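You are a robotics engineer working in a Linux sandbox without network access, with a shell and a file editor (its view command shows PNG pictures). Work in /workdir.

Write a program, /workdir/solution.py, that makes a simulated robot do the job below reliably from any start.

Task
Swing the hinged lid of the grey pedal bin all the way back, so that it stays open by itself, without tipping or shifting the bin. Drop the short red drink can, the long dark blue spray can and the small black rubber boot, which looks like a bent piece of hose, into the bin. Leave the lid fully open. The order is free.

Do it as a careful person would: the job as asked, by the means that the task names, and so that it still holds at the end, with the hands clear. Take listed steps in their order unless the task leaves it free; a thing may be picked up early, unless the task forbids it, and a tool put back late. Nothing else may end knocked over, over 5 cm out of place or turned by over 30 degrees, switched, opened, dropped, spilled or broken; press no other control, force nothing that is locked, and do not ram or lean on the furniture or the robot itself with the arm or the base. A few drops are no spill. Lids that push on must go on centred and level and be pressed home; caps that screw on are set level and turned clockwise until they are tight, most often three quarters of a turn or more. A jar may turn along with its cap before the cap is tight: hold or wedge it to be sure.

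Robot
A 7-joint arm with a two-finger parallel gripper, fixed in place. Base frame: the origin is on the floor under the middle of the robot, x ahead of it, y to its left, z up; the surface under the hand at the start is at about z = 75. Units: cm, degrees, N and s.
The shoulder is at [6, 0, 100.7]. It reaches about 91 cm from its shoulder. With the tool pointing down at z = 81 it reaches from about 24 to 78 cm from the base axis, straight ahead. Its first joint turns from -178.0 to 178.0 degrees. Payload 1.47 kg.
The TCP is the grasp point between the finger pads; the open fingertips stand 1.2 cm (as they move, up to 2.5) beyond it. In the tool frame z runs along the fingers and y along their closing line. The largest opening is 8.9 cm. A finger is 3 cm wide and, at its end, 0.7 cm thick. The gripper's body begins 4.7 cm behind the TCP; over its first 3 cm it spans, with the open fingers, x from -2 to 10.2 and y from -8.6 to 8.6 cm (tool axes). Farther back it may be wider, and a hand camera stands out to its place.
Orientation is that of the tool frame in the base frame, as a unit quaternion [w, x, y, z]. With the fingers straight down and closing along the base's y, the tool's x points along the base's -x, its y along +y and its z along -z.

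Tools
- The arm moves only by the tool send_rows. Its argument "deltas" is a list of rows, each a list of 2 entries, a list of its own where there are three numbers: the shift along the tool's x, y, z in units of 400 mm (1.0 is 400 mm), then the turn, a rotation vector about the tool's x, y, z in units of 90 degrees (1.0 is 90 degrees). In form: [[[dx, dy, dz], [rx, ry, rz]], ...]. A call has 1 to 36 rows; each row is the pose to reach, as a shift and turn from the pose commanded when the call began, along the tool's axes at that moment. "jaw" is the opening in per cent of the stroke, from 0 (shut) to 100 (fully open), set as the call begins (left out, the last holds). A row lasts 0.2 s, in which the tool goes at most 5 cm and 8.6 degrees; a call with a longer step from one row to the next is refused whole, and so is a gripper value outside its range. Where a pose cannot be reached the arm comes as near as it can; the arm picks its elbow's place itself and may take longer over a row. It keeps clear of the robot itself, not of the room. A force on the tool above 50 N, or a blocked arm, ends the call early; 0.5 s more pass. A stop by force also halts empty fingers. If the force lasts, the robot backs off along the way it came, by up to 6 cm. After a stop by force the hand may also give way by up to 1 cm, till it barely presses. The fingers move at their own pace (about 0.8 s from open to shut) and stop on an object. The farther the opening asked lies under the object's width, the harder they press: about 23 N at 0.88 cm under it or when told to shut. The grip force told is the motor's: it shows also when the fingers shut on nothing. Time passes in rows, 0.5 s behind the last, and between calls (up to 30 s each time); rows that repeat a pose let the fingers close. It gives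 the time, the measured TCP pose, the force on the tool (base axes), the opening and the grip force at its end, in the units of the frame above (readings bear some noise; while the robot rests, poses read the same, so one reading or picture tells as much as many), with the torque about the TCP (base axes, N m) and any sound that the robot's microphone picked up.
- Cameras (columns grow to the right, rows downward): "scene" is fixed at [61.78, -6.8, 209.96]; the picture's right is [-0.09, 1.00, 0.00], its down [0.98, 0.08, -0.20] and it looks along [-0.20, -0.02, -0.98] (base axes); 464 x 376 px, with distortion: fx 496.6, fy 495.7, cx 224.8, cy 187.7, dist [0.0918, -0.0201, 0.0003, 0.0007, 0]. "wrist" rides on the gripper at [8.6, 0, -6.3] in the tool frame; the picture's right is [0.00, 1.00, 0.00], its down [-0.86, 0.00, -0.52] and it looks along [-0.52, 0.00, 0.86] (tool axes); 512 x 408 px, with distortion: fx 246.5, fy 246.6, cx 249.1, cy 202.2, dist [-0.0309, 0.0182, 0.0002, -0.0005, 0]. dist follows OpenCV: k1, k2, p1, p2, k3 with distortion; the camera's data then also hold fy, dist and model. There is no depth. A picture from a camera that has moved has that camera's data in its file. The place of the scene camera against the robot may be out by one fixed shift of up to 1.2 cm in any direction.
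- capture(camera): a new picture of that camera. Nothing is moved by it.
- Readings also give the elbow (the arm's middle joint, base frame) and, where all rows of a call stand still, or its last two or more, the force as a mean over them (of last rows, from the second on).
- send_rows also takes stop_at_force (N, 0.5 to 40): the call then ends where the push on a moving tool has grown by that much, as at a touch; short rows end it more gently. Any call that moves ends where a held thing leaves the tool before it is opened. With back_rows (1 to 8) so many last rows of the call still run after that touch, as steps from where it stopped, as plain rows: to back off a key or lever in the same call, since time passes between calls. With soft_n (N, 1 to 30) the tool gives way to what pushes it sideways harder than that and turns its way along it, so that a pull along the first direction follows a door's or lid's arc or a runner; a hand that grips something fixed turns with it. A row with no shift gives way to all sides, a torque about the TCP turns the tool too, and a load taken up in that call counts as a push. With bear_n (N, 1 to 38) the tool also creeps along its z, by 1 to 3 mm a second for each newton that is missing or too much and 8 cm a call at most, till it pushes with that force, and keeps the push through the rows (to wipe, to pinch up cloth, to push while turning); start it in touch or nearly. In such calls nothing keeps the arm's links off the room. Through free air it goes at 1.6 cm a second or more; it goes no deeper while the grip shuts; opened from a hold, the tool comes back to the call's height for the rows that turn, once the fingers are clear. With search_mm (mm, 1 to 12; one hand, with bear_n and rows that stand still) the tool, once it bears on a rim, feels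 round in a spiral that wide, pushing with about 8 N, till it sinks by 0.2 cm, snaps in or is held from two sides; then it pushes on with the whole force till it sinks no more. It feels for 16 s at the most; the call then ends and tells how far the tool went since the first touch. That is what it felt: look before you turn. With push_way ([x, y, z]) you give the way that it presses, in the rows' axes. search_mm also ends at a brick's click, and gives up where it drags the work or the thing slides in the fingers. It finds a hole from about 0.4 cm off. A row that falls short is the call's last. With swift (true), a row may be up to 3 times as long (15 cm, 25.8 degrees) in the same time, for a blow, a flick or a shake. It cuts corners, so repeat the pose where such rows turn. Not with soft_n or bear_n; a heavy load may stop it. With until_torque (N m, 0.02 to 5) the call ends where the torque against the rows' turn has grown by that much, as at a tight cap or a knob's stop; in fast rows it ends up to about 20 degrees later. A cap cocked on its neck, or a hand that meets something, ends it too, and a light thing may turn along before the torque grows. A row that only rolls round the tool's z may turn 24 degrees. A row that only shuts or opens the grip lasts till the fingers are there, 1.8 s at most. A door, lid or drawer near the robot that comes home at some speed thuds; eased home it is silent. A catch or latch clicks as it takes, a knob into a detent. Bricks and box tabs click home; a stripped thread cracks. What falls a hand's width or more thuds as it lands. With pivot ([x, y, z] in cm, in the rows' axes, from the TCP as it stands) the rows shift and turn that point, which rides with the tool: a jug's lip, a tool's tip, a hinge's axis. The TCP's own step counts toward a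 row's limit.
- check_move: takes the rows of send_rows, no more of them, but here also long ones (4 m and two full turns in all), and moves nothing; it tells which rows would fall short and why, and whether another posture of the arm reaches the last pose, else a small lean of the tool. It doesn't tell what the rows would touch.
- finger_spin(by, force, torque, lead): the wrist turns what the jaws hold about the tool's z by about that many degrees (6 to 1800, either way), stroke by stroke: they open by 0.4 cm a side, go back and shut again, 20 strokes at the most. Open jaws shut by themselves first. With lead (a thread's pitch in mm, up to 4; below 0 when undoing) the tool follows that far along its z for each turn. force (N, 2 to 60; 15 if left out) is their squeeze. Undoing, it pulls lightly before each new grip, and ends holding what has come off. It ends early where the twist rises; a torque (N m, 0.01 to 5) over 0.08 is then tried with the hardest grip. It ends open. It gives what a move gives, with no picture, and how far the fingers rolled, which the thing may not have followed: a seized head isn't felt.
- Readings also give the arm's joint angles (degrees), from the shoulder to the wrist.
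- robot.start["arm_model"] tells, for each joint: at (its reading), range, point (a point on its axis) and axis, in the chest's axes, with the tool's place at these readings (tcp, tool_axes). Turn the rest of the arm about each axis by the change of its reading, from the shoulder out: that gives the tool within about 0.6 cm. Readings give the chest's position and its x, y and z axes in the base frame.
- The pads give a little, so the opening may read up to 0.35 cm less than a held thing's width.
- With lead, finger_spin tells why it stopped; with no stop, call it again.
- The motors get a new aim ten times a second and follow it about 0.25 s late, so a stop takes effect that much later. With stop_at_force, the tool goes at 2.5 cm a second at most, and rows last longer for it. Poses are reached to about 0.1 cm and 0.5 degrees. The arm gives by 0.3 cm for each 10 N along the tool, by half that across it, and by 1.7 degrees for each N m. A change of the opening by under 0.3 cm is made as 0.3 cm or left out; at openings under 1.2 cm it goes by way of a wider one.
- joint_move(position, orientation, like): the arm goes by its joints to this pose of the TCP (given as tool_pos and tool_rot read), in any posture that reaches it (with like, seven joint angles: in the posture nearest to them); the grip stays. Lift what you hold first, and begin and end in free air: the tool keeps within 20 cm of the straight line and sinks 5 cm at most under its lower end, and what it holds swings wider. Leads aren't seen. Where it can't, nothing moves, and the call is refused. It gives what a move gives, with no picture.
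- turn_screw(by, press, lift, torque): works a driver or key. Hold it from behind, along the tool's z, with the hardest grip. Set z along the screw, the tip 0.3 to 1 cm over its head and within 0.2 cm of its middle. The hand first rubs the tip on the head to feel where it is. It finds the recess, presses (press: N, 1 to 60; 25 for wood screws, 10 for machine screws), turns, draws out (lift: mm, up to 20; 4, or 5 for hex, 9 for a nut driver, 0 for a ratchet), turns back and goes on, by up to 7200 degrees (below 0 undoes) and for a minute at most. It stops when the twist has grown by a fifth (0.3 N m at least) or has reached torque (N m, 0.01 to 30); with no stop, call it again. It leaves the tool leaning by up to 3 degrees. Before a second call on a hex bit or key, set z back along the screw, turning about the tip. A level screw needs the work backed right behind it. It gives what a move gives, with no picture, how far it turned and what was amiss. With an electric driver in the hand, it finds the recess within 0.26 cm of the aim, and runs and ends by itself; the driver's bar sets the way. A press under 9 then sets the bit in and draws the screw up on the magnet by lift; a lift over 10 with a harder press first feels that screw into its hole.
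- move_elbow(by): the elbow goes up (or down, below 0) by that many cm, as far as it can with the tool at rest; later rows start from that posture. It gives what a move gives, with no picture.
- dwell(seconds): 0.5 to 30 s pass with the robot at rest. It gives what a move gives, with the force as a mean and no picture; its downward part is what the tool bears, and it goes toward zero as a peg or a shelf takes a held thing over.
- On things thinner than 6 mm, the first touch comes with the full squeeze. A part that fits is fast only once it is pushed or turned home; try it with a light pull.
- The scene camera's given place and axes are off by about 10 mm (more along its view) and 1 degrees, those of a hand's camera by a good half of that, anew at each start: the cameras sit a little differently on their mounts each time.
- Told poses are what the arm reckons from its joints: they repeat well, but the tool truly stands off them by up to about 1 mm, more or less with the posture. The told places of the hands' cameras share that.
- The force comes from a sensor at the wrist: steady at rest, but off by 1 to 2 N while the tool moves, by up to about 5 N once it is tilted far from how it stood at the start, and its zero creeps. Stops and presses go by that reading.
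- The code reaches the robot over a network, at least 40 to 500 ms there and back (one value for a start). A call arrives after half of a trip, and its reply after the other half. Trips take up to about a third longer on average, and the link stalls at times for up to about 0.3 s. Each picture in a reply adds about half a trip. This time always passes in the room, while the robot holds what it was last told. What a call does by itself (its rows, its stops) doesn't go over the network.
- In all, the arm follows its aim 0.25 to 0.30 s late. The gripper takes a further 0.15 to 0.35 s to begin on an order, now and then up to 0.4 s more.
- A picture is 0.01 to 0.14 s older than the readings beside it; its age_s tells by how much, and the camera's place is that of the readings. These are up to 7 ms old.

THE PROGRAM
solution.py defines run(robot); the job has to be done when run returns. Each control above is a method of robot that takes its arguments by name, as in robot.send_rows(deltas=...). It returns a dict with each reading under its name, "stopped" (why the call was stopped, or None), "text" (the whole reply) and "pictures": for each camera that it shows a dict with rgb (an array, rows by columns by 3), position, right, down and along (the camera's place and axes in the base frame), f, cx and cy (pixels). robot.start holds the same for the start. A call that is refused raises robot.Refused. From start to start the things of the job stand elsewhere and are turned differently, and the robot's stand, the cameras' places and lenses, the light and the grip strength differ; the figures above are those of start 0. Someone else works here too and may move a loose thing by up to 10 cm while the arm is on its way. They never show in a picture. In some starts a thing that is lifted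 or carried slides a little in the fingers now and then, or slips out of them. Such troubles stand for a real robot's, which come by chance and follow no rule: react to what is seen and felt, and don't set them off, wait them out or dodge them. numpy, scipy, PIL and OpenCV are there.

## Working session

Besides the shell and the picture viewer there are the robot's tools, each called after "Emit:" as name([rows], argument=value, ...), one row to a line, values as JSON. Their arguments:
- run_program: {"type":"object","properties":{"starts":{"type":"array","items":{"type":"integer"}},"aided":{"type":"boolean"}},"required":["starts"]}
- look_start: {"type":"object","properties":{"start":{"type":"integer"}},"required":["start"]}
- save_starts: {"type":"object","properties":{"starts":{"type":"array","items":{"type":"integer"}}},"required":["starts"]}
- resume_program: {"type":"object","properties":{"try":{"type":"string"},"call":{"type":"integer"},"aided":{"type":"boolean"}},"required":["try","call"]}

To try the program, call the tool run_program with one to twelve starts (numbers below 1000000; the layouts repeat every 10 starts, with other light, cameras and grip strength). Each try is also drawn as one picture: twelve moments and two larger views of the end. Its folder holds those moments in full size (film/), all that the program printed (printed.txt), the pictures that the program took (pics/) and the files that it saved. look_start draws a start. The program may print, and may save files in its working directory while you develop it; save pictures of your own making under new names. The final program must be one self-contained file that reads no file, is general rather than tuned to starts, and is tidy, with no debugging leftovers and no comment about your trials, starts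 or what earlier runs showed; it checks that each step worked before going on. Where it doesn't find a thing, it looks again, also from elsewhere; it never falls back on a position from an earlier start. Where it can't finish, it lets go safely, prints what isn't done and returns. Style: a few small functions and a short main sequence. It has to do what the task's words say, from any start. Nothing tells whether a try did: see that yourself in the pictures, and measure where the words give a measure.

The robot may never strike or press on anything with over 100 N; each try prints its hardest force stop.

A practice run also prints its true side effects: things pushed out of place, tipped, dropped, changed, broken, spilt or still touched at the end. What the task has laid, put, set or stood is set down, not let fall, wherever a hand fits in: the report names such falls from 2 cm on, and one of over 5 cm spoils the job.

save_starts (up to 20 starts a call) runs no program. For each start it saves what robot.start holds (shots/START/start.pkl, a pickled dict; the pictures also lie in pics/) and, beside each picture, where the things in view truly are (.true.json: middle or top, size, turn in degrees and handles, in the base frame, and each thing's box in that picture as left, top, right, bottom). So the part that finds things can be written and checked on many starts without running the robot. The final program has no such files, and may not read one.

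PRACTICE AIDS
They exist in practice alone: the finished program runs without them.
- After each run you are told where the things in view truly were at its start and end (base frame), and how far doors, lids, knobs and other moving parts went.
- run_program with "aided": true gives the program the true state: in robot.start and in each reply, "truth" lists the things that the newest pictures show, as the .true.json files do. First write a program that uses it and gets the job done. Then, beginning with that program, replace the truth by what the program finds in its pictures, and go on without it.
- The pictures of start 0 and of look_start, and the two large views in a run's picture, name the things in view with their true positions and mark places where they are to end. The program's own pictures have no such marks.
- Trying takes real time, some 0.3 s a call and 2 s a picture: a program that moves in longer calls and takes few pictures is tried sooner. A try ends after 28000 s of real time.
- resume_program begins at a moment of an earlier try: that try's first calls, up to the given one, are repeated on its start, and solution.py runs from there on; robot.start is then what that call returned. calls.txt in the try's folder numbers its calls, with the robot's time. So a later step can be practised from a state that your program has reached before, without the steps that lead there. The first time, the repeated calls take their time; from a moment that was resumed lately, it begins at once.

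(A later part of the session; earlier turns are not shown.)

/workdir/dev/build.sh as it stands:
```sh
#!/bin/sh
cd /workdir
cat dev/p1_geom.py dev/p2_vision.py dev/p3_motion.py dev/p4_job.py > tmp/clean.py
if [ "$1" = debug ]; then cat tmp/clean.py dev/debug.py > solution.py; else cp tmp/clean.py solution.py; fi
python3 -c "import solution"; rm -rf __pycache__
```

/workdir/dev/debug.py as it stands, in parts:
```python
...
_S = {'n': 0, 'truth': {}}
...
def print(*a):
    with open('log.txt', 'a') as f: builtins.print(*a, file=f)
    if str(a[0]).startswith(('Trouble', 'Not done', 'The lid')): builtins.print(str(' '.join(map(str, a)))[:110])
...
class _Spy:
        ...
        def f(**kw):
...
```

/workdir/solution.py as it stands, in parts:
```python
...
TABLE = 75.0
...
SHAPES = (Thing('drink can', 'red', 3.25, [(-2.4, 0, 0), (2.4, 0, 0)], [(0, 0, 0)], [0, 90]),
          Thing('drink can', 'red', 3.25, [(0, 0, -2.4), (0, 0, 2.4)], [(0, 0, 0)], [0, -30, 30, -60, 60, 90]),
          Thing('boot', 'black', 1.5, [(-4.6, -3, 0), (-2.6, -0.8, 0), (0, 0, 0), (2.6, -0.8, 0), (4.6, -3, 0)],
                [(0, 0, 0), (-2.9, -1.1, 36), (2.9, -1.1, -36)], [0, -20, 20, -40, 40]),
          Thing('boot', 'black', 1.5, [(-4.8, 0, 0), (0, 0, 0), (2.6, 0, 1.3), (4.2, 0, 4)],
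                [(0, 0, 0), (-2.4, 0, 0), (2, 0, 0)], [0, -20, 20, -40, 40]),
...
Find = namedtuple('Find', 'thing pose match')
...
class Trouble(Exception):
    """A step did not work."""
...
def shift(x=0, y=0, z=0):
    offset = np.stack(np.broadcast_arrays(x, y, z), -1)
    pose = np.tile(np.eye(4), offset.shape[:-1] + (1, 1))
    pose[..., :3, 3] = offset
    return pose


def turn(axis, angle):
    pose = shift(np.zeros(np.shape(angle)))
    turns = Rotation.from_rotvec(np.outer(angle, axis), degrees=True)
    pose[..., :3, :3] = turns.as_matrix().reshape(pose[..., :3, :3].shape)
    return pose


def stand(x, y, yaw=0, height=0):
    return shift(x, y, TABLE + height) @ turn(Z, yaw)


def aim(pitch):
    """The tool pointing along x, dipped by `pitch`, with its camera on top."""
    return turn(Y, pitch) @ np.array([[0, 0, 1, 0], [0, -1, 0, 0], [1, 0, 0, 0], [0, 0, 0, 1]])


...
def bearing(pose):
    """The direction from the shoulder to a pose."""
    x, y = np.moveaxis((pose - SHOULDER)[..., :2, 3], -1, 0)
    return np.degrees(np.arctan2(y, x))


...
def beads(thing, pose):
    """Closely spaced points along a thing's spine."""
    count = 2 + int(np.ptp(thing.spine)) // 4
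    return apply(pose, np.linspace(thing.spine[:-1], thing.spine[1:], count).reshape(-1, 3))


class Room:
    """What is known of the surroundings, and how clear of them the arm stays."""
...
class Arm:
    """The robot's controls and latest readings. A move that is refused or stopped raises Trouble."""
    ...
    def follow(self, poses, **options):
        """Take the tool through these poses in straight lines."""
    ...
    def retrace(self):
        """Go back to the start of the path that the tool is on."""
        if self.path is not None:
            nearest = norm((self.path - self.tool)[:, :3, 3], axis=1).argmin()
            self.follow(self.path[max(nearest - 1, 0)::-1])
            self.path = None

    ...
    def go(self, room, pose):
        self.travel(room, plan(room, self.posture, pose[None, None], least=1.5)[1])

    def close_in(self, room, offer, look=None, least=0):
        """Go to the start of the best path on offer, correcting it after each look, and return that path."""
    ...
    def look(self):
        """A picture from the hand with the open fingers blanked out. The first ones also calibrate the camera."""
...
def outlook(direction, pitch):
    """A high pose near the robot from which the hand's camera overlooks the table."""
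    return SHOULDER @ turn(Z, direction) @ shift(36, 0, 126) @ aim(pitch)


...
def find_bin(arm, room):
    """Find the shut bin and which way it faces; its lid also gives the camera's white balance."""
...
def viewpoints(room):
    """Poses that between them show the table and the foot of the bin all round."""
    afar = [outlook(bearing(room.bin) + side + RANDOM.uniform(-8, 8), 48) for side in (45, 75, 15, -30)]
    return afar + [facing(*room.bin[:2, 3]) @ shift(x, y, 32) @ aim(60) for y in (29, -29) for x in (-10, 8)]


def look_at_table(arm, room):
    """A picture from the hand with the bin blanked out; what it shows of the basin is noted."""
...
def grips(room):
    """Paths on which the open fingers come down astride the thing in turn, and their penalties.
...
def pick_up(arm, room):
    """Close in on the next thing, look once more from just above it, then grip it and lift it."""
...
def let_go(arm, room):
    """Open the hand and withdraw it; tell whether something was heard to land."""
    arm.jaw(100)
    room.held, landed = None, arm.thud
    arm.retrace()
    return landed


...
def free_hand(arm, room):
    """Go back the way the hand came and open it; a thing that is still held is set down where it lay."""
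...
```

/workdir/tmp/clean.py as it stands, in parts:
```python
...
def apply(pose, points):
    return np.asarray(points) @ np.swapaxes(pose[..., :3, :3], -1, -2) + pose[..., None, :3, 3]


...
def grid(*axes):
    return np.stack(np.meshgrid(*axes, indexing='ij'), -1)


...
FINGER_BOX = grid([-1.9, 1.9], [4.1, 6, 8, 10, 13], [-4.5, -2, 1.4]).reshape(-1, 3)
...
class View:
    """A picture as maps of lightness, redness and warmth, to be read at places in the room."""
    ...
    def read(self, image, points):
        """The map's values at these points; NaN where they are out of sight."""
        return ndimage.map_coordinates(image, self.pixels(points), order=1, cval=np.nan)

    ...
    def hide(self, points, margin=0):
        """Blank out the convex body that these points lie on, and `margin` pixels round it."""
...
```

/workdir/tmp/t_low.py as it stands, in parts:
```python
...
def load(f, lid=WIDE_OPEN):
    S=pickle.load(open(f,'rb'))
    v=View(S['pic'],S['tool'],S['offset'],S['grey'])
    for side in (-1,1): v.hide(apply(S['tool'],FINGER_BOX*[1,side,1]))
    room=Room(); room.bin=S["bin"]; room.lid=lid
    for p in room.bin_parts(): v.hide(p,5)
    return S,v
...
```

View /workdir/tmp/v.png

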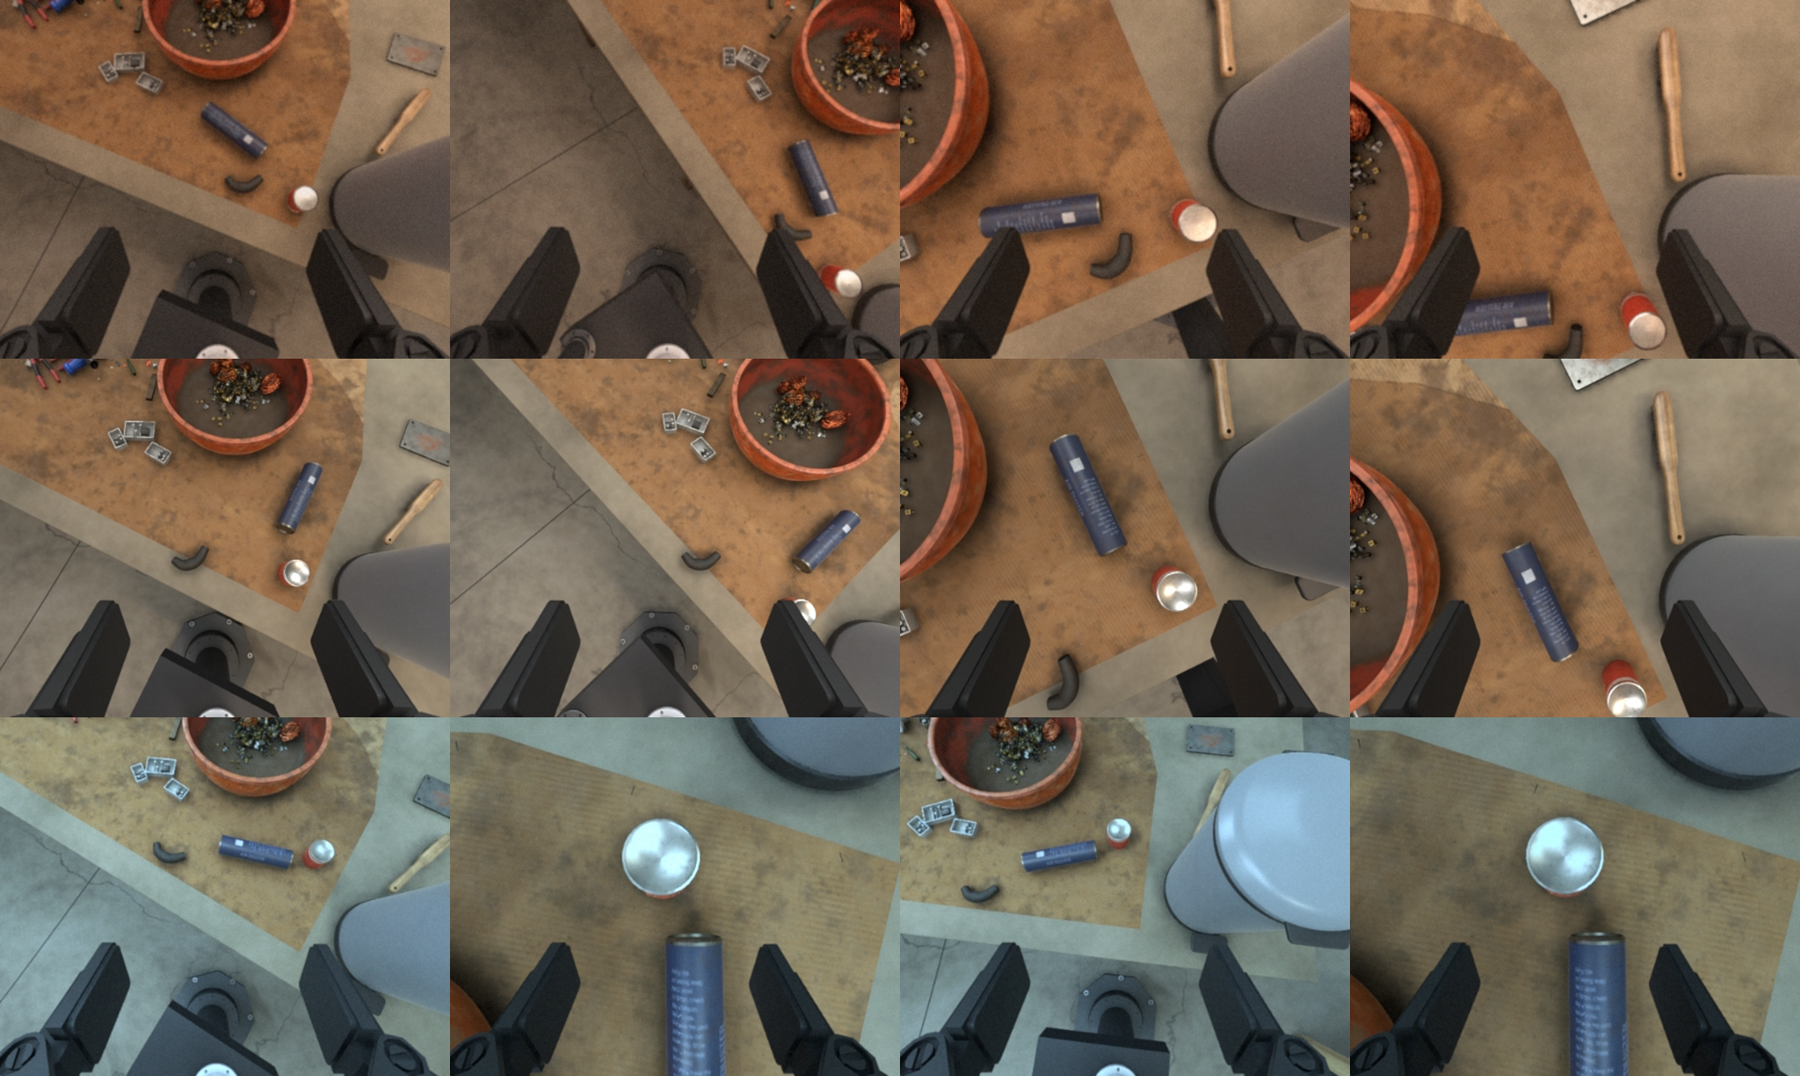

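```bash
cd /workdir && dev/build.sh debug && cat >> solution.py <<'E'

def _can(robot):
    robot.capture(camera='scene'); return _S['truth']['drink can']

def run(robot):
    global DIPS
    robot = _Spy(robot)
    arm, room = Arm(robot), Room()
    find_bin(arm, room); arm.look()
    rng = np.random.default_rng(int(abs(robot.start['pictures']['wrist']['f']) * 1000) % 1000)
    DIPS = (46,)
    for _ in range(3):
        room.left = deque(['drink can', 'boot', 'spray can'])
        with suppress(Trouble):
            free_hand(arm, room); pick_up(arm, room); break
    thing, held, _ = room.held
    if abs(held[1, 0]) > 0.5: builtins.print('end grip'); return
    up = np.sign((held[:3, 0])[2])
    def offer(room):
        paths = []
        while len(paths) < 40:
            p = room.bin @ shift(rng.uniform(-15, 15), rng.uniform(20, 55))
            if min(norm(beads(f.thing, f.pose)[:, :2] - p[:2, 3], axis=1).min() for n, f in room.finds.items() if n != 'drink can') < 8: continue
            can = shift(*p[:2, 3], TABLE + 3.5) @ turn(Z, rng.uniform(0, 360)) @ turn(Y, 90 * up)
            for flip in (0, 180):
                tool = can @ turn(Y, flip) @ inv(held)
                if tool[2, 2] < 0: paths.append(shift(z=[12, 8, 4, 0]) @ tool)
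        return np.array(paths), rng.uniform(0, 5, len(paths))
    fixed = offer(room)
    path = arm.close_in(room, lambda room: fixed, least=0.5)
    with suppress(Trouble): arm.follow(path, stop_at_force=3)
    let_go(arm, room)
    for pose in viewpoints(room):
        with suppress(Trouble): arm.go(room, pose)
        look_at_table(arm, room)
    t = _S['truth']['drink can']
    room.finds['drink can'] = Find(SHAPES[1], stand(*t['centre'][:2], 0, 3.25), 1)
    DIPS = (0, 12, 24, 35, 46)
    for k in range(4):
        paths, pen = grips(room); pick = rng.choice(len(paths), 30)
        with suppress(Trouble):
            path = arm.close_in(room, lambda room: (paths[pick], pen[pick] * (k < 2))); look_at_table(arm, room)
            arm.follow(path[:3], stop_at_force=4); look_at_table(arm, room); arm.retrace()
    builtins.print(t['centre'], t.get('tilt'))
E
```

```text
(no output)
```

Emit:
run_program(starts=[20,21,22,23,24,25,26,27,28,29,31,45], aided=true)

```text
start 20: the program crashed; ended at 40 s after 19 calls; force stops 0; side effects: red can is still touched; waste bin lid was not taken as far as it goes; picture: runs/033_start20/film.png
truly, at the start (base frame, cm): pedal bin lid middle [59.9, -25.0, 111.3], turned to -0.0 degrees (shut 0.0, open 94.0); drink can middle [41.4, 12.1, 78.2], turned 74.0 degrees; bent boot middle [53.3, 11.2, 76.4], turned 128.0 degrees; spray can middle [65.7, 19.2, 77.8], turned 73.0 degrees
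truly, at the end (base frame, cm): pedal bin lid middle [59.9, -25.0, 111.3], turned to -0.0 degrees (shut 0.0, open 94.0); drink can middle [39.5, 3.0, 87.2], turned 79.0 degrees; bent boot middle [53.3, 11.2, 76.4], turned 128.0 degrees; spray can middle [65.7, 19.2, 77.8], turned 73.0 degrees; pedal middle [45.0, -25.0, 78.9], turned to -0.0 degrees (shut 0.0, open 6.0); pedal bin middle [60.0, -25.0, 92.2], turned -90.0 degrees
truly, parts that move: pedal bin lid turns from 0 (shut) to 94 (open) degrees: -0 at the start, -0 to -0 on the way, -0 at the end; pedal turns from 0 (shut) to 6 (open) degrees: -0 at the start, -0 to -0 on the way, -0 at the end
Traceback (most recent call last):
  File "solution.py", line 857, in run
    path = arm.close_in(room, lambda room: fixed, least=0.5)
  File "solution.py", line 506, in close_in
    path, posture = plan(room, self.posture, *offer(room), least)
                    ~~~~^^^^^^^^^^^^^^^^^^^^^^^^^^^^^^^^^^^^^^^^^
  File "solution.py", line 807, in g
    t0 = time.process_time(); r = f(*a, **k); print(f' {name} {time.process_time() - t0:.1f}s', show(r, *a)); return r
                                  ~^^^^^^^^^
  File "solution.py", line 405, in plan
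    raise Trouble('the arm cannot get there freely')
<run_path>.Trouble: the arm cannot get there freely

start 21: the program crashed; ended at 37 s after 19 calls; force stops 0; side effects: red can is still touched; waste bin lid was not taken as far as it goes; picture: runs/033_start21/film.png
truly, at the start (base frame, cm): pedal bin lid middle [59.9, -15.0, 111.3], turned to -0.0 degrees (shut 0.0, open 94.0); drink can middle [59.8, 30.4, 78.2], turned 129.0 degrees; bent boot middle [44.6, 29.9, 76.4], turned -68.0 degrees; spray can middle [58.9, 6.2, 77.8], turned 16.0 degrees
truly, at the end (base frame, cm): pedal bin lid middle [59.9, -15.0, 111.3], turned to -0.0 degrees (shut 0.0, open 94.0); drink can middle [53.6, 37.5, 86.3], turned 132.0 degrees; bent boot middle [44.6, 29.9, 76.4], turned -68.0 degrees; spray can middle [58.9, 6.2, 77.8], turned 16.0 degrees; basin middle [96.6, 46.3, 81.0], turned -90.0 degrees
truly, parts that move: pedal bin lid turns from 0 (shut) to 94 (open) degrees: -0 at the start, -0 to -0 on the way, -0 at the end
Traceback (most recent call last):
  File "solution.py", line 857, in run
    path = arm.close_in(room, lambda room: fixed, least=0.5)
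  File "solution.py", line 506, in close_in
    path, posture = plan(room, self.posture, *offer(room), least)
                    ~~~~^^^^^^^^^^^^^^^^^^^^^^^^^^^^^^^^^^^^^^^^^
  File "solution.py", line 807, in g
    t0 = time.process_time(); r = f(*a, **k); print(f' {name} {time.process_time() - t0:.1f}s', show(r, *a)); return r
                                  ~^^^^^^^^^
  File "solution.py", line 405, in plan
    raise Trouble('the arm cannot get there freely')
<run_path>.Trouble: the arm cannot get there freely

start 22: the program crashed; ended at 35 s after 22 calls; force stops 0; side effects: red can is still touched; waste bin lid was not taken as far as it goes; picture: runs/033_start22/film.png
truly, at the start (base frame, cm): pedal bin lid middle [59.9, -20.0, 111.3], turned to -0.0 degrees (shut 0.0, open 94.0); drink can middle [45.4, 18.0, 78.2], turned 58.0 degrees; bent boot middle [61.2, 28.7, 76.4], turned 95.0 degrees; spray can middle [71.3, 0.0, 77.8], turned 164.0 degrees
truly, at the end (base frame, cm): pedal bin lid middle [59.9, -20.0, 111.3], turned to -0.0 degrees (shut 0.0, open 94.0); drink can middle [50.6, 25.8, 87.3], turned 57.0 degrees; bent boot middle [61.2, 28.7, 76.4], turned 95.0 degrees; spray can middle [71.3, 0.0, 77.8], turned 164.0 degrees
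truly, parts that move: pedal bin lid turns from 0 (shut) to 94 (open) degrees: -0 at the start, -0 to -0 on the way, -0 at the end; pedal turns from 0 (shut) to 6 (open) degrees: -0 at the start, -0 to -0 on the way, -0 at the end
Traceback (most recent call last):
  File "solution.py", line 857, in run
    path = arm.close_in(room, lambda room: fixed, least=0.5)
  File "solution.py", line 506, in close_in
    path, posture = plan(room, self.posture, *offer(room), least)
                    ~~~~^^^^^^^^^^^^^^^^^^^^^^^^^^^^^^^^^^^^^^^^^
  File "solution.py", line 807, in g
    t0 = time.process_time(); r = f(*a, **k); print(f' {name} {time.process_time() - t0:.1f}s', show(r, *a)); return r
                                  ~^^^^^^^^^
  File "solution.py", line 405, in plan
    raise Trouble('the arm cannot get there freely')
<run_path>.Trouble: the arm cannot get there freely

start 23: the program crashed; ended at 51 s after 30 calls; force stops 0; side effects: red can is still touched; waste bin lid was not taken as far as it goes; picture: runs/033_start23/film.png
truly, at the start (base frame, cm): pedal bin lid middle [54.9, -25.0, 111.3], turned to -0.0 degrees (shut 0.0, open 94.0); drink can middle [46.9, 4.8, 78.2], turned -8.0 degrees; bent boot middle [42.6, 25.6, 76.4], turned 153.0 degrees; spray can middle [71.0, 5.7, 77.8], turned 178.0 degrees
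truly, at the end (base frame, cm): pedal bin lid middle [54.9, -25.0, 111.3], turned to -0.0 degrees (shut 0.0, open 94.0); drink can middle [34.0, 15.4, 87.2], turned -59.0 degrees; bent boot middle [42.6, 25.6, 76.4], turned 153.0 degrees; spray can middle [71.0, 5.7, 77.8], turned 178.0 degrees
truly, parts that move: pedal bin lid turns from 0 (shut) to 94 (open) degrees: -0 at the start, -0 to -0 on the way, -0 at the end; pedal turns from 0 (shut) to 6 (open) degrees: -0 at the start, -0 to -0 on the way, -0 at the end
Traceback (most recent call last):
  File "solution.py", line 857, in run
    path = arm.close_in(room, lambda room: fixed, least=0.5)
  File "solution.py", line 506, in close_in
    path, posture = plan(room, self.posture, *offer(room), least)
                    ~~~~^^^^^^^^^^^^^^^^^^^^^^^^^^^^^^^^^^^^^^^^^
  File "solution.py", line 807, in g
    t0 = time.process_time(); r = f(*a, **k); print(f' {name} {time.process_time() - t0:.1f}s', show(r, *a)); return r
                                  ~^^^^^^^^^
  File "solution.py", line 405, in plan
    raise Trouble('the arm cannot get there freely')
<run_path>.Trouble: the arm cannot get there freely

start 24: the program crashed; ended at 49 s after 24 calls; force stops 0; side effects: red can is still touched; waste bin lid was not taken as far as it goes; picture: runs/033_start24/film.png
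truly, at the start (base frame, cm): pedal bin lid middle [28.2, -56.5, 111.3], turned to -0.0 degrees (shut 0.0, open 94.0); drink can middle [44.8, -25.6, 78.2], turned -111.0 degrees; bent boot middle [63.1, -20.9, 76.4], turned 111.0 degrees; spray can middle [58.1, -57.2, 77.8], turned 136.0 degrees
truly, at the end (base frame, cm): pedal bin lid middle [28.2, -56.5, 111.3], turned to -0.0 degrees (shut 0.0, open 94.0); drink can middle [48.3, -16.9, 87.0], turned -111.0 degrees; bent boot middle [63.1, -20.9, 76.4], turned 111.0 degrees; spray can middle [58.1, -57.2, 77.8], turned 136.0 degrees; pedal middle [17.7, -46.0, 78.9], turned to -0.0 degrees (shut 0.0, open 6.0); pedal bin middle [28.3, -56.6, 92.2], turned -135.0 degrees
truly, parts that move: pedal bin lid turns from 0 (shut) to 94 (open) degrees: -0 at the start, -0 to -0 on the way, -0 at the end; pedal turns from 0 (shut) to 6 (open) degrees: -0 at the start, -0 to -0 on the way, -0 at the end
Traceback (most recent call last):
  File "solution.py", line 857, in run
    path = arm.close_in(room, lambda room: fixed, least=0.5)
  File "solution.py", line 506, in close_in
    path, posture = plan(room, self.posture, *offer(room), least)
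                    ~~~~^^^^^^^^^^^^^^^^^^^^^^^^^^^^^^^^^^^^^^^^^
  File "solution.py", line 807, in g
    t0 = time.process_time(); r = f(*a, **k); print(f' {name} {time.process_time() - t0:.1f}s', show(r, *a)); return r
                                  ~^^^^^^^^^
  File "solution.py", line 405, in plan
    raise Trouble('the arm cannot get there freely')
<run_path>.Trouble: the arm cannot get there freely

start 25: the program ran to its end; ended at 35 s after 20 calls; force stops 0; side effects: red can is still touched; waste bin lid was not taken as far as it goes; picture: runs/033_start25/film.png
truly, at the start (base frame, cm): pedal bin lid middle [59.9, -20.0, 111.3], turned to -0.0 degrees (shut 0.0, open 94.0); drink can middle [46.0, 0.1, 78.2], turned -178.0 degrees; bent boot middle [52.1, 44.3, 76.4], turned 113.0 degrees; spray can middle [64.9, 22.6, 77.8], turned -72.0 degrees
truly, at the end (base frame, cm): pedal bin lid middle [59.9, -20.0, 111.3], turned to -0.0 degrees (shut 0.0, open 94.0); drink can middle [45.5, 9.4, 87.3], turned -178.0 degrees; bent boot middle [52.1, 44.3, 76.4], turned 113.0 degrees; spray can middle [64.9, 22.6, 77.8], turned -72.0 degrees; pedal middle [45.0, -20.0, 78.9], turned to -0.0 degrees (shut 0.0, open 6.0); pedal bin middle [60.0, -20.0, 92.2], turned -90.0 degrees
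truly, parts that move: pedal bin lid turns from 0 (shut) to 94 (open) degrees: -0 at the start, -0 to -0 on the way, -0 at the end; pedal turns from 0 (shut) to 6 (open) degrees: -0 at the start, -0 to -0 on the way, -0 at the end
end grip

start 26: the program crashed; ended at 43 s after 25 calls; force stops 0; side effects: red can is still touched; waste bin lid was not taken as far as it goes; picture: runs/033_start26/film.png
truly, at the start (base frame, cm): pedal bin lid middle [59.9, -15.0, 111.3], turned to -0.0 degrees (shut 0.0, open 94.0); drink can middle [57.4, 13.2, 78.2], turned 36.0 degrees; bent boot middle [65.5, 41.4, 76.4], turned -178.0 degrees; spray can middle [80.0, 10.3, 77.8], turned -148.0 degrees
truly, at the end (base frame, cm): pedal bin lid middle [59.9, -15.0, 111.3], turned to -0.0 degrees (shut 0.0, open 94.0); drink can middle [59.0, 21.1, 87.3], turned -58.0 degrees; bent boot middle [65.5, 41.4, 76.4], turned -178.0 degrees; spray can middle [80.0, 10.3, 77.8], turned -148.0 degrees; pedal bin middle [60.0, -15.0, 92.2], turned -90.0 degrees; pedal middle [45.0, -15.0, 78.9], turned to -0.0 degrees (shut 0.0, open 6.0); casing middle [71.2, 59.0, 75.9], turned -95.0 degrees; switch contact middle [93.6, 45.5, 75.7], turned 137.0 degrees
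truly, parts that move: pedal bin lid turns from 0 (shut) to 94 (open) degrees: -0 at the start, -0 to -0 on the way, -0 at the end; pedal turns from 0 (shut) to 6 (open) degrees: -0 at the start, -0 to -0 on the way, -0 at the end
Traceback (most recent call last):
  File "solution.py", line 857, in run
    path = arm.close_in(room, lambda room: fixed, least=0.5)
  File "solution.py", line 506, in close_in
    path, posture = plan(room, self.posture, *offer(room), least)
                    ~~~~^^^^^^^^^^^^^^^^^^^^^^^^^^^^^^^^^^^^^^^^^
  File "solution.py", line 807, in g
    t0 = time.process_time(); r = f(*a, **k); print(f' {name} {time.process_time() - t0:.1f}s', show(r, *a)); return r
                                  ~^^^^^^^^^
  File "solution.py", line 405, in plan
    raise Trouble('the arm cannot get there freely')
<run_path>.Trouble: the arm cannot get there freely

start 27: the program crashed; ended at 34 s after 20 calls; force stops 0; side effects: red can is still touched; waste bin lid was not taken as far as it goes; picture: runs/033_start27/film.png
truly, at the start (base frame, cm): pedal bin lid middle [59.9, -20.0, 111.3], turned to -0.0 degrees (shut 0.0, open 94.0); drink can middle [71.6, 2.0, 78.2], turned 78.0 degrees; bent boot middle [45.4, 28.5, 76.4], turned -83.0 degrees; spray can middle [59.1, 15.6, 77.8], turned -169.0 degrees
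truly, at the end (base frame, cm): pedal bin lid middle [59.9, -20.0, 111.3], turned to -0.0 degrees (shut 0.0, open 94.0); drink can middle [69.7, 11.9, 86.4], turned 78.0 degrees; spray can middle [59.1, 15.6, 77.8], turned -169.0 degrees; pedal bin middle [60.0, -20.0, 92.2], turned -90.0 degrees; switch contact middle [93.6, 40.5, 75.7], turned 137.0 degrees; basin middle [96.6, 41.3, 81.0], turned -90.0 degrees; switch contact middle [93.2, 43.3, 76.0], turned -114.0 degrees; switch contact middle [93.8, 43.2, 76.7], turned 29.0 degrees; switch contact middle [102.8, 32.7, 75.8], turned 101.0 degrees; switch contact middle [101.0, 35.8, 75.8], turned 92.0 degrees; switch contact middle [100.3, 37.3, 76.6], turned 158.0 degrees; wire brush middle [87.0, -20.0, 77.0], turned -20.0 degrees; switch contact middle [97.0, 43.5, 77.6], turned -83.0 degrees; switch contact middle [100.8, 39.2, 76.9], turned -166.0 degrees; switch contact middle [99.5, 40.7, 76.3], turned -12.0 degrees; switch contact middle [104.2, 33.6, 75.8], turned 100.0 degrees
truly, parts that move: pedal bin lid turns from 0 (shut) to 94 (open) degrees: -0 at the start, -0 to -0 on the way, -0 at the end; pedal turns from 0 (shut) to 6 (open) degrees: -0 at the start, -0 to -0 on the way, -0 at the end
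Traceback (most recent call last):
  File "solution.py", line 857, in run
    path = arm.close_in(room, lambda room: fixed, least=0.5)
  File "solution.py", line 506, in close_in
    path, posture = plan(room, self.posture, *offer(room), least)
                    ~~~~^^^^^^^^^^^^^^^^^^^^^^^^^^^^^^^^^^^^^^^^^
  File "solution.py", line 807, in g
    t0 = time.process_time(); r = f(*a, **k); print(f' {name} {time.process_time() - t0:.1f}s', show(r, *a)); return r
                                  ~^^^^^^^^^
  File "solution.py", line 405, in plan
    raise Trouble('the arm cannot get there freely')
<run_path>.Trouble: the arm cannot get there freely

start 28: the program crashed; ended at 43 s after 21 calls; force stops 0; side effects: red can is still touched; waste bin lid was not taken as far as it goes; picture: runs/033_start28/film.png
truly, at the start (base frame, cm): pedal bin lid middle [56.5, 21.1, 111.3], turned to -0.0 degrees (shut 0.0, open 94.0); drink can middle [31.1, 23.6, 78.2], turned -104.0 degrees; bent boot middle [18.6, 38.2, 76.4], turned -72.0 degrees; spray can middle [25.7, 54.7, 77.8], turned -52.0 degrees
truly, at the end (base frame, cm): pedal bin lid middle [56.5, 21.1, 111.3], turned to -0.0 degrees (shut 0.0, open 94.0); drink can middle [33.5, 32.6, 87.2], turned -105.0 degrees; bent boot middle [18.6, 38.2, 76.4], turned -72.0 degrees; spray can middle [25.7, 54.7, 77.8], turned -52.0 degrees; pedal bin middle [56.6, 21.2, 92.2], turned -45.0 degrees; pedal middle [46.0, 10.6, 78.9], turned to -0.0 degrees (shut 0.0, open 6.0)
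truly, parts that move: pedal bin lid turns from 0 (shut) to 94 (open) degrees: -0 at the start, -0 to -0 on the way, -0 at the end; pedal turns from 0 (shut) to 6 (open) degrees: -0 at the start, -0 to -0 on the way, -0 at the end
Traceback (most recent call last):
  File "solution.py", line 857, in run
    path = arm.close_in(room, lambda room: fixed, least=0.5)
  File "solution.py", line 506, in close_in
    path, posture = plan(room, self.posture, *offer(room), least)
                    ~~~~^^^^^^^^^^^^^^^^^^^^^^^^^^^^^^^^^^^^^^^^^
  File "solution.py", line 807, in g
    t0 = time.process_time(); r = f(*a, **k); print(f' {name} {time.process_time() - t0:.1f}s', show(r, *a)); return r
                                  ~^^^^^^^^^
  File "solution.py", line 405, in plan
    raise Trouble('the arm cannot get there freely')
<run_path>.Trouble: the arm cannot get there freely

start 29: the program ran to its end; ended at 41 s after 20 calls; force stops 0; side effects: red can is still touched; waste bin lid was not taken as far as it goes; picture: runs/033_start29/film.png
truly, at the start (base frame, cm): pedal bin lid middle [60.0, 24.7, 111.3], turned to -0.0 degrees (shut 0.0, open 94.0); drink can middle [44.8, 38.0, 78.2], turned 71.0 degrees; bent boot middle [27.9, 55.7, 76.4], turned -82.0 degrees; spray can middle [62.2, 51.9, 77.8], turned 41.0 degrees
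truly, at the end (base frame, cm): pedal bin lid middle [60.0, 24.7, 111.3], turned to -0.0 degrees (shut 0.0, open 94.0); drink can middle [36.2, 41.4, 87.2], turned 71.0 degrees; bent boot middle [27.9, 55.7, 76.4], turned -82.0 degrees; spray can middle [62.2, 51.9, 77.8], turned 41.0 degrees; pedal bin middle [60.1, 24.7, 92.2], turned -45.0 degrees; pedal middle [49.5, 14.1, 78.9], turned to -0.0 degrees (shut 0.0, open 6.0)
truly, parts that move: pedal bin lid turns from 0 (shut) to 94 (open) degrees: -0 at the start, -0 to -0 on the way, -0 at the end; pedal turns from 0 (shut) to 6 (open) degrees: -0 at the start, -0 to -0 on the way, -0 at the end
end grip

start 31: the program crashed; ended at 36 s after 21 calls; force stops 0; side effects: red can is still touched; waste bin lid was not taken as far as it goes; picture: runs/033_start31/film.png
truly, at the start (base frame, cm): pedal bin lid middle [59.9, -15.0, 111.3], turned to -0.0 degrees (shut 0.0, open 94.0); drink can middle [59.8, 30.4, 78.2], turned 129.0 degrees; bent boot middle [44.6, 29.9, 76.4], turned -68.0 degrees; spray can middle [58.9, 6.2, 77.8], turned 16.0 degrees
truly, at the end (base frame, cm): pedal bin lid middle [59.9, -15.0, 111.3], turned to -0.0 degrees (shut 0.0, open 94.0); drink can middle [54.1, 37.7, 87.3], turned 129.0 degrees; bent boot middle [44.6, 29.9, 76.4], turned -68.0 degrees; spray can middle [58.9, 6.2, 77.8], turned 16.0 degrees; casing middle [71.2, 59.0, 75.9], turned -95.0 degrees; basin middle [96.6, 46.3, 81.0], turned -90.0 degrees
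truly, parts that move: pedal bin lid turns from 0 (shut) to 94 (open) degrees: -0 at the start, -0 to -0 on the way, -0 at the end
Traceback (most recent call last):
  File "solution.py", line 857, in run
    path = arm.close_in(room, lambda room: fixed, least=0.5)
  File "solution.py", line 506, in close_in
    path, posture = plan(room, self.posture, *offer(room), least)
                    ~~~~^^^^^^^^^^^^^^^^^^^^^^^^^^^^^^^^^^^^^^^^^
  File "solution.py", line 807, in g
    t0 = time.process_time(); r = f(*a, **k); print(f' {name} {time.process_time() - t0:.1f}s', show(r, *a)); return r
                                  ~^^^^^^^^^
  File "solution.py", line 405, in plan
    raise Trouble('the arm cannot get there freely')
<run_path>.Trouble: the arm cannot get there freely

start 45: the program ran to its end; ended at 32 s after 20 calls; force stops 0; side effects: red can is still touched; waste bin lid was not taken as far as it goes; picture: runs/033_start45/film.png
truly, at the start (base frame, cm): pedal bin lid middle [59.9, -20.0, 111.3], turned to -0.0 degrees (shut 0.0, open 94.0); drink can middle [46.0, 0.1, 78.2], turned -178.0 degrees; bent boot middle [52.1, 44.3, 76.4], turned 113.0 degrees; spray can middle [64.9, 22.6, 77.8], turned -72.0 degrees
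truly, at the end (base frame, cm): pedal bin lid middle [59.9, -20.0, 111.3], turned to -0.0 degrees (shut 0.0, open 94.0); drink can middle [45.2, 9.3, 87.3], turned -178.0 degrees; bent boot middle [52.1, 44.3, 76.4], turned 113.0 degrees; spray can middle [64.9, 22.6, 77.8], turned -72.0 degrees; pedal middle [45.0, -20.0, 78.9], turned to -0.0 degrees (shut 0.0, open 6.0); pedal bin middle [60.0, -20.0, 92.2], turned -90.0 degrees
truly, parts that move: pedal bin lid turns from 0 (shut) to 94 (open) degrees: -0 at the start, -0 to -0 on the way, -0 at the end; pedal turns from 0 (shut) to 6 (open) degrees: -0 at the start, -0 to -0 on the way, -0 at the end
end grip
```

```bash
cd /workdir && cat > dev/e_upright.py <<'E'

def stand_can(arm, room, rng):
    global DIPS
    DIPS, keep = (46,), SHAPES[0].skews[:]
    SHAPES[0].skews[:] = [0]
    for _ in range(3):
        room.left = deque(['drink can', 'boot', 'spray can'])
        with suppress(Trouble):
            free_hand(arm, room); pick_up(arm, room); break
    DIPS, SHAPES[0].skews[:] = (0, 12, 24, 35, 46), keep
    if not room.held: raise Trouble('no pick')
    paths = []
    while len(paths) < 40:
        p = room.bin @ shift(rng.uniform(-15, 15), rng.uniform(20, 55))
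        if min(norm(beads(f.thing, f.pose)[:, :2] - p[:2, 3], axis=1).min() for n, f in room.finds.items() if n != 'drink can') < 8: continue
        paths.append(shift(z=[12, 8, 4, 0]) @ stand(*p[:2, 3], rng.uniform(0, 360), 4.4) @ aim(120))
    fixed = np.array(paths), rng.uniform(0, 5, len(paths))
    path = arm.close_in(room, lambda room: fixed, least=0)
    with suppress(Trouble): arm.follow(path, stop_at_force=3)
    let_go(arm, room)

def main(robot):
    arm, room = Arm(robot), Room()
    find_bin(arm, room); arm.look()
    rng = np.random.default_rng(int(abs(robot.start['pictures']['wrist']['f']) * 1000) % 1000)
    stand_can(arm, room, rng)
    open('first.txt', 'w').write(str(_S['n'] + 1))
    for pose in viewpoints(room)[:6]:
        with suppress(Trouble): arm.go(room, pose)
        look_at_table(arm, room)
    t = _S['truth']['drink can']
    room.finds['drink can'] = Find(SHAPES[1], stand(*t['centre'][:2], 0, 3.25), 1)
    for k in range(4):
        paths, pen = grips(room); pick = rng.choice(len(paths), 30)
        with suppress(Trouble):
            path = arm.close_in(room, lambda room: (paths[pick], pen[pick] * (k < 2))); look_at_table(arm, room)
            arm.follow(path[:3], stop_at_force=4); look_at_table(arm, room); arm.retrace()
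    arm.go(room, outlook(bearing(room.bin) - 60, 80))
    builtins.print(t['centre'], t.get('tilt'))

def run(robot):
    try: main(_Spy(robot))
    except Trouble as t: builtins.print(t)
E
dev/build.sh debug && cat dev/e_upright.py >> solution.py
```

```text
(no output)
```

Emit:
run_program(starts=[20,21], aided=true)

```text
start 20: the program ran to its end; ended at 131 s after 67 calls; force stops 0; side effects: waste bin lid was not taken as far as it goes; picture: runs/034_start20/film.png
truly, at the start (base frame, cm): pedal bin lid middle [59.9, -25.0, 111.3], turned to -0.0 degrees (shut 0.0, open 94.0); drink can middle [41.4, 12.1, 78.2], turned 74.0 degrees; bent boot middle [53.3, 11.2, 76.4], turned 128.0 degrees; spray can middle [65.7, 19.2, 77.8], turned 73.0 degrees
truly, at the end (base frame, cm): pedal bin lid middle [59.9, -25.0, 111.3], turned to -0.0 degrees (shut 0.0, open 94.0); drink can middle [56.0, 29.9, 78.3], turned -74.0 degrees; bent boot middle [53.3, 11.2, 76.4], turned 128.0 degrees; spray can middle [65.7, 19.2, 77.8], turned 73.0 degrees
truly, parts that move: pedal bin lid turns from 0 (shut) to 94 (open) degrees: -0 at the start, -0 to -0 on the way, -0 at the end; pedal turns from 0 (shut) to 6 (open) degrees: -0 at the start, -0 to -0 on the way, -0 at the end
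[56.0, 29.9, 78.3] 90

start 21: the program ran to its end; ended at 143 s after 80 calls; force stops 0; side effects: waste bin lid was not taken as far as it goes; picture: runs/034_start21/film.png
truly, at the start (base frame, cm): pedal bin lid middle [59.9, -15.0, 111.3], turned to -0.0 degrees (shut 0.0, open 94.0); drink can middle [59.8, 30.4, 78.2], turned 129.0 degrees; bent boot middle [44.6, 29.9, 76.4], turned -68.0 degrees; spray can middle [58.9, 6.2, 77.8], turned 16.0 degrees
truly, at the end (base frame, cm): pedal bin lid middle [59.9, -15.0, 111.3], turned to -0.0 degrees (shut 0.0, open 94.0); drink can middle [69.7, 23.5, 78.3], turned -131.0 degrees; bent boot middle [44.6, 29.9, 76.4], turned -68.0 degrees; spray can middle [58.9, 6.2, 77.8], turned 16.0 degrees
truly, parts that move: pedal bin lid turns from 0 (shut) to 94 (open) degrees: -0 at the start, -0 to -0 on the way, -0 at the end; pedal turns from 0 (shut) to 6 (open) degrees: -0 at the start, -0 to -0 on the way, -0 at the end
[69.7, 23.5, 78.3] 90
```

Emit:
run_program(starts=[22,23,24,25,27,28,29,36], aided=true)

```text
start 22: the program ran to its end; ended at 116 s after 74 calls; force stops 0; side effects: waste bin lid was not taken as far as it goes; picture: runs/035_start22/film.png
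truly, at the start (base frame, cm): pedal bin lid middle [59.9, -20.0, 111.3], turned to -0.0 degrees (shut 0.0, open 94.0); drink can middle [45.4, 18.0, 78.2], turned 58.0 degrees; bent boot middle [61.2, 28.7, 76.4], turned 95.0 degrees; spray can middle [71.3, 0.0, 77.8], turned 164.0 degrees
truly, at the end (base frame, cm): pedal bin lid middle [59.9, -20.0, 111.3], turned to -0.0 degrees (shut 0.0, open 94.0); drink can middle [46.6, 34.4, 78.3], turned -50.0 degrees; bent boot middle [61.2, 28.7, 76.4], turned 95.0 degrees; spray can middle [71.3, 0.0, 77.8], turned 164.0 degrees
truly, parts that move: pedal bin lid turns from 0 (shut) to 94 (open) degrees: -0 at the start, -0 to -0 on the way, -0 at the end; pedal turns from 0 (shut) to 6 (open) degrees: -0 at the start, -0 to -0 on the way, -0 at the end
[46.6, 34.4, 78.3] 90

start 23: the program ran to its end; ended at 32 s after 19 calls; force stops 0; side effects: red can is still touched; waste bin lid was not taken as far as it goes; picture: runs/035_start23/film.png
truly, at the start (base frame, cm): pedal bin lid middle [54.9, -25.0, 111.3], turned to -0.0 degrees (shut 0.0, open 94.0); drink can middle [46.9, 4.8, 78.2], turned -8.0 degrees; bent boot middle [42.6, 25.6, 76.4], turned 153.0 degrees; spray can middle [71.0, 5.7, 77.8], turned 178.0 degrees
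truly, at the end (base frame, cm): pedal bin lid middle [54.9, -25.0, 111.3], turned to -0.0 degrees (shut 0.0, open 94.0); drink can middle [38.2, 10.0, 86.4], turned -8.0 degrees; bent boot middle [42.6, 25.6, 76.4], turned 153.0 degrees; spray can middle [71.0, 5.7, 77.8], turned 178.0 degrees; pedal middle [40.0, -25.0, 78.9], turned to -0.0 degrees (shut 0.0, open 6.0); pedal bin middle [55.0, -25.0, 92.2], turned -90.0 degrees
truly, parts that move: pedal bin lid turns from 0 (shut) to 94 (open) degrees: -0 at the start, -0 to -0 on the way, -0 at the end; pedal turns from 0 (shut) to 6 (open) degrees: -0 at the start, -0 to -0 on the way, -0 at the end
the arm cannot get there freely

start 24: the program ran to its end; ended at 162 s after 91 calls; force stops 0; side effects: waste bin lid was not taken as far as it goes; picture: runs/035_start24/film.png
truly, at the start (base frame, cm): pedal bin lid middle [28.2, -56.5, 111.3], turned to -0.0 degrees (shut 0.0, open 94.0); drink can middle [44.8, -25.6, 78.2], turned -111.0 degrees; bent boot middle [63.1, -20.9, 76.4], turned 111.0 degrees; spray can middle [58.1, -57.2, 77.8], turned 136.0 degrees
truly, at the end (base frame, cm): pedal bin lid middle [28.2, -56.5, 111.3], turned to -0.0 degrees (shut 0.0, open 94.0); drink can middle [51.1, -32.8, 78.3], turned -34.0 degrees; bent boot middle [63.1, -20.9, 76.4], turned 111.0 degrees; spray can middle [58.1, -57.2, 77.8], turned 136.0 degrees
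truly, parts that move: pedal bin lid turns from 0 (shut) to 94 (open) degrees: -0 at the start, -0 to -0 on the way, -0 at the end; pedal turns from 0 (shut) to 6 (open) degrees: -0 at the start, -0 to -0 on the way, -0 at the end
[51.1, -32.8, 78.3] 90

start 25: the program ran to its end; ended at 130 s after 80 calls; force stops 0; side effects: waste bin lid was not taken as far as it goes; picture: runs/035_start25/film.png
truly, at the start (base frame, cm): pedal bin lid middle [59.9, -20.0, 111.3], turned to -0.0 degrees (shut 0.0, open 94.0); drink can middle [46.0, 0.1, 78.2], turned -178.0 degrees; bent boot middle [52.1, 44.3, 76.4], turned 113.0 degrees; spray can middle [64.9, 22.6, 77.8], turned -72.0 degrees
truly, at the end (base frame, cm): pedal bin lid middle [59.9, -20.0, 111.3], turned to -0.0 degrees (shut 0.0, open 94.0); drink can middle [52.9, 11.7, 78.3], turned 39.0 degrees; bent boot middle [52.1, 44.3, 76.4], turned 113.0 degrees; spray can middle [64.9, 22.6, 77.8], turned -72.0 degrees
truly, parts that move: pedal bin lid turns from 0 (shut) to 94 (open) degrees: -0 at the start, -0 to -0 on the way, -0 at the end; pedal turns from 0 (shut) to 6 (open) degrees: -0 at the start, -0 to -0 on the way, -0 at the end
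[52.9, 11.7, 78.3] 90

start 27: the program ran to its end; ended at 150 s after 90 calls; force stops 0; side effects: waste bin lid was not taken as far as it goes; picture: runs/035_start27/film.png
truly, at the start (base frame, cm): pedal bin lid middle [59.9, -20.0, 111.3], turned to -0.0 degrees (shut 0.0, open 94.0); drink can middle [71.6, 2.0, 78.2], turned 78.0 degrees; bent boot middle [45.4, 28.5, 76.4], turned -83.0 degrees; spray can middle [59.1, 15.6, 77.8], turned -169.0 degrees
truly, at the end (base frame, cm): pedal bin lid middle [59.9, -20.0, 111.3], turned to -0.0 degrees (shut 0.0, open 94.0); drink can middle [74.8, 7.0, 78.3], turned -75.0 degrees; bent boot middle [45.4, 28.5, 76.4], turned -83.0 degrees; spray can middle [58.3, 19.7, 77.8], turned -169.0 degrees
truly, parts that move: pedal bin lid turns from 0 (shut) to 94 (open) degrees: -0 at the start, -0 to -0 on the way, -0 at the end; pedal turns from 0 (shut) to 6 (open) degrees: -0 at the start, -0 to -0 on the way, -0 at the end
[74.8, 7.0, 78.3] 90

start 28: the program ran to its end; ended at 68 s after 36 calls; force stops 0; side effects: waste bin lid was not taken as far as it goes; picture: runs/035_start28/film.png
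truly, at the start (base frame, cm): pedal bin lid middle [56.5, 21.1, 111.3], turned to -0.0 degrees (shut 0.0, open 94.0); drink can middle [31.1, 23.6, 78.2], turned -104.0 degrees; bent boot middle [18.6, 38.2, 76.4], turned -72.0 degrees; spray can middle [25.7, 54.7, 77.8], turned -52.0 degrees
truly, at the end (base frame, cm): pedal bin lid middle [56.5, 21.1, 111.3], turned to -0.0 degrees (shut 0.0, open 94.0); drink can middle [35.7, 14.2, 78.2], turned 12.0 degrees; bent boot middle [18.6, 38.2, 76.4], turned -72.0 degrees; spray can middle [25.7, 54.7, 77.8], turned -52.0 degrees; pedal middle [46.0, 10.6, 78.9], turned to -0.0 degrees (shut 0.0, open 6.0); pedal bin middle [56.6, 21.2, 92.2], turned -45.0 degrees
truly, parts that move: pedal bin lid turns from 0 (shut) to 94 (open) degrees: -0 at the start, -0 to -0 on the way, -0 at the end; pedal turns from 0 (shut) to 6 (open) degrees: -0 at the start, -0 to -0 on the way, -0 at the end
no pick

start 29: the program ran to its end; ended at 42 s after 23 calls; force stops 0; side effects: waste bin lid was not taken as far as it goes; picture: runs/035_start29/film.png
truly, at the start (base frame, cm): pedal bin lid middle [60.0, 24.7, 111.3], turned to -0.0 degrees (shut 0.0, open 94.0); drink can middle [44.8, 38.0, 78.2], turned 71.0 degrees; bent boot middle [27.9, 55.7, 76.4], turned -82.0 degrees; spray can middle [62.2, 51.9, 77.8], turned 41.0 degrees
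truly, at the end (base frame, cm): pedal bin lid middle [60.0, 24.7, 111.3], turned to -0.0 degrees (shut 0.0, open 94.0); drink can middle [44.8, 38.0, 78.2], turned 71.0 degrees; bent boot middle [27.9, 55.7, 76.4], turned -82.0 degrees; spray can middle [62.2, 51.9, 77.8], turned 41.0 degrees
truly, parts that move: pedal bin lid turns from 0 (shut) to 94 (open) degrees: -0 at the start, -0 to -0 on the way, -0 at the end; pedal turns from 0 (shut) to 6 (open) degrees: -0 at the start, -0 to -0 on the way, -0 at the end
no pick

start 36: the program ran to its end; ended at 121 s after 70 calls; force stops 0; side effects: waste bin lid was not taken as far as it goes; picture: runs/035_start36/film.png
truly, at the start (base frame, cm): pedal bin lid middle [59.9, -15.0, 111.3], turned to -0.0 degrees (shut 0.0, open 94.0); drink can middle [57.4, 13.2, 78.2], turned 36.0 degrees; bent boot middle [65.5, 41.4, 76.4], turned -178.0 degrees; spray can middle [80.0, 10.3, 77.8], turned -148.0 degrees
truly, at the end (base frame, cm): pedal bin lid middle [59.9, -15.0, 111.3], turned to -0.0 degrees (shut 0.0, open 94.0); drink can middle [66.3, 14.7, 78.3], turned -104.0 degrees; bent boot middle [65.5, 41.4, 76.4], turned -178.0 degrees; spray can middle [80.0, 10.3, 77.8], turned -148.0 degrees
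truly, parts that move: pedal bin lid turns from 0 (shut) to 94 (open) degrees: -0 at the start, -0 to -0 on the way, -0 at the end; pedal turns from 0 (shut) to 6 (open) degrees: -0 at the start, -0 to -0 on the way, -0 at the end
[66.3, 14.7, 78.3] 90
```

```bash
cd /workdir && cat > tmp/t_up.py <<'E'
import sys,glob,pickle,os
exec(open('tmp/clean.py').read())
from PIL import Image
class Fake:
    def look(s):
        S=s.S; v=View(S['pic'],S['tool'],S['offset'],S['grey'])
        for side in (-1,1): v.hide(apply(S['tool'],FINGER_BOX*[1,side,1]))
        return v
def upright(dirs):
    for d in dirs:
        if not os.path.exists(d+'/first.txt'): continue
        first=int(open(d+'/first.txt').read()); room=Room(); a=Fake(); end=None; snaps=[]
        for f in sorted(glob.glob(d+'/snap*look_at_table*'),key=lambda f:int(f.split('snap_')[1].split('_')[0])):
            n=int(f.split('snap_')[1].split('_')[0])
            if n>=first: snaps.append((n,pickle.load(open(f,'rb'))))
        for n,S in snaps:
            t=[t for t in S['truth'] if t['name']=='drink can']
            if not t: continue
            a.S=S; room.bin=S['bin']; yield d,n,look_at_table(a,room),np.array(t[0]['centre']),t[0].get('tilt'),S,n-first
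if __name__=='__main__':
    rows={}
    for d,n,v,c,tilt,S,k in upright(sorted(glob.glob('runs/034_*')+glob.glob('runs/035_*'))):
        P=grid(np.arange(-7,7,0.25),np.arange(-7,7,0.25),[0])[:,:,0]+(c[0],c[1],81.6)
        L,W=v.read(v.light,P),v.read(v.warm,P)
        rgb=np.stack([v.read(np.float32(S['pic']['rgb'][...,i]),P) for i in range(3)],-1)
        rows.setdefault(d,[]).append(np.vstack([np.nan_to_num(rgb),np.nan_to_num(np.stack([(L+0.8)*128]*3,-1))]).clip(0,255))
    n=max(map(len,rows.values()))
    im=np.vstack([np.hstack(r+[r[0]*0]*(n-len(r))) for r in rows.values()])
    h=len(im)//2; im=np.hstack([im[:h],im[h:2*h]]) if len(rows)%2==0 else im
    Image.fromarray(np.uint8(im)).save('tmp/v.png'); print(im.shape,{d:len(r) for d,r in rows.items()})
E
python3 tmp/t_up.py
```

```text
(784, 784, 3) {'runs/034_start20': 14, 'runs/034_start21': 12, 'runs/035_start22': 14, 'runs/035_start24': 14, 'runs/035_start25': 14, 'runs/035_start27': 14, 'runs/035_start36': 14}
```

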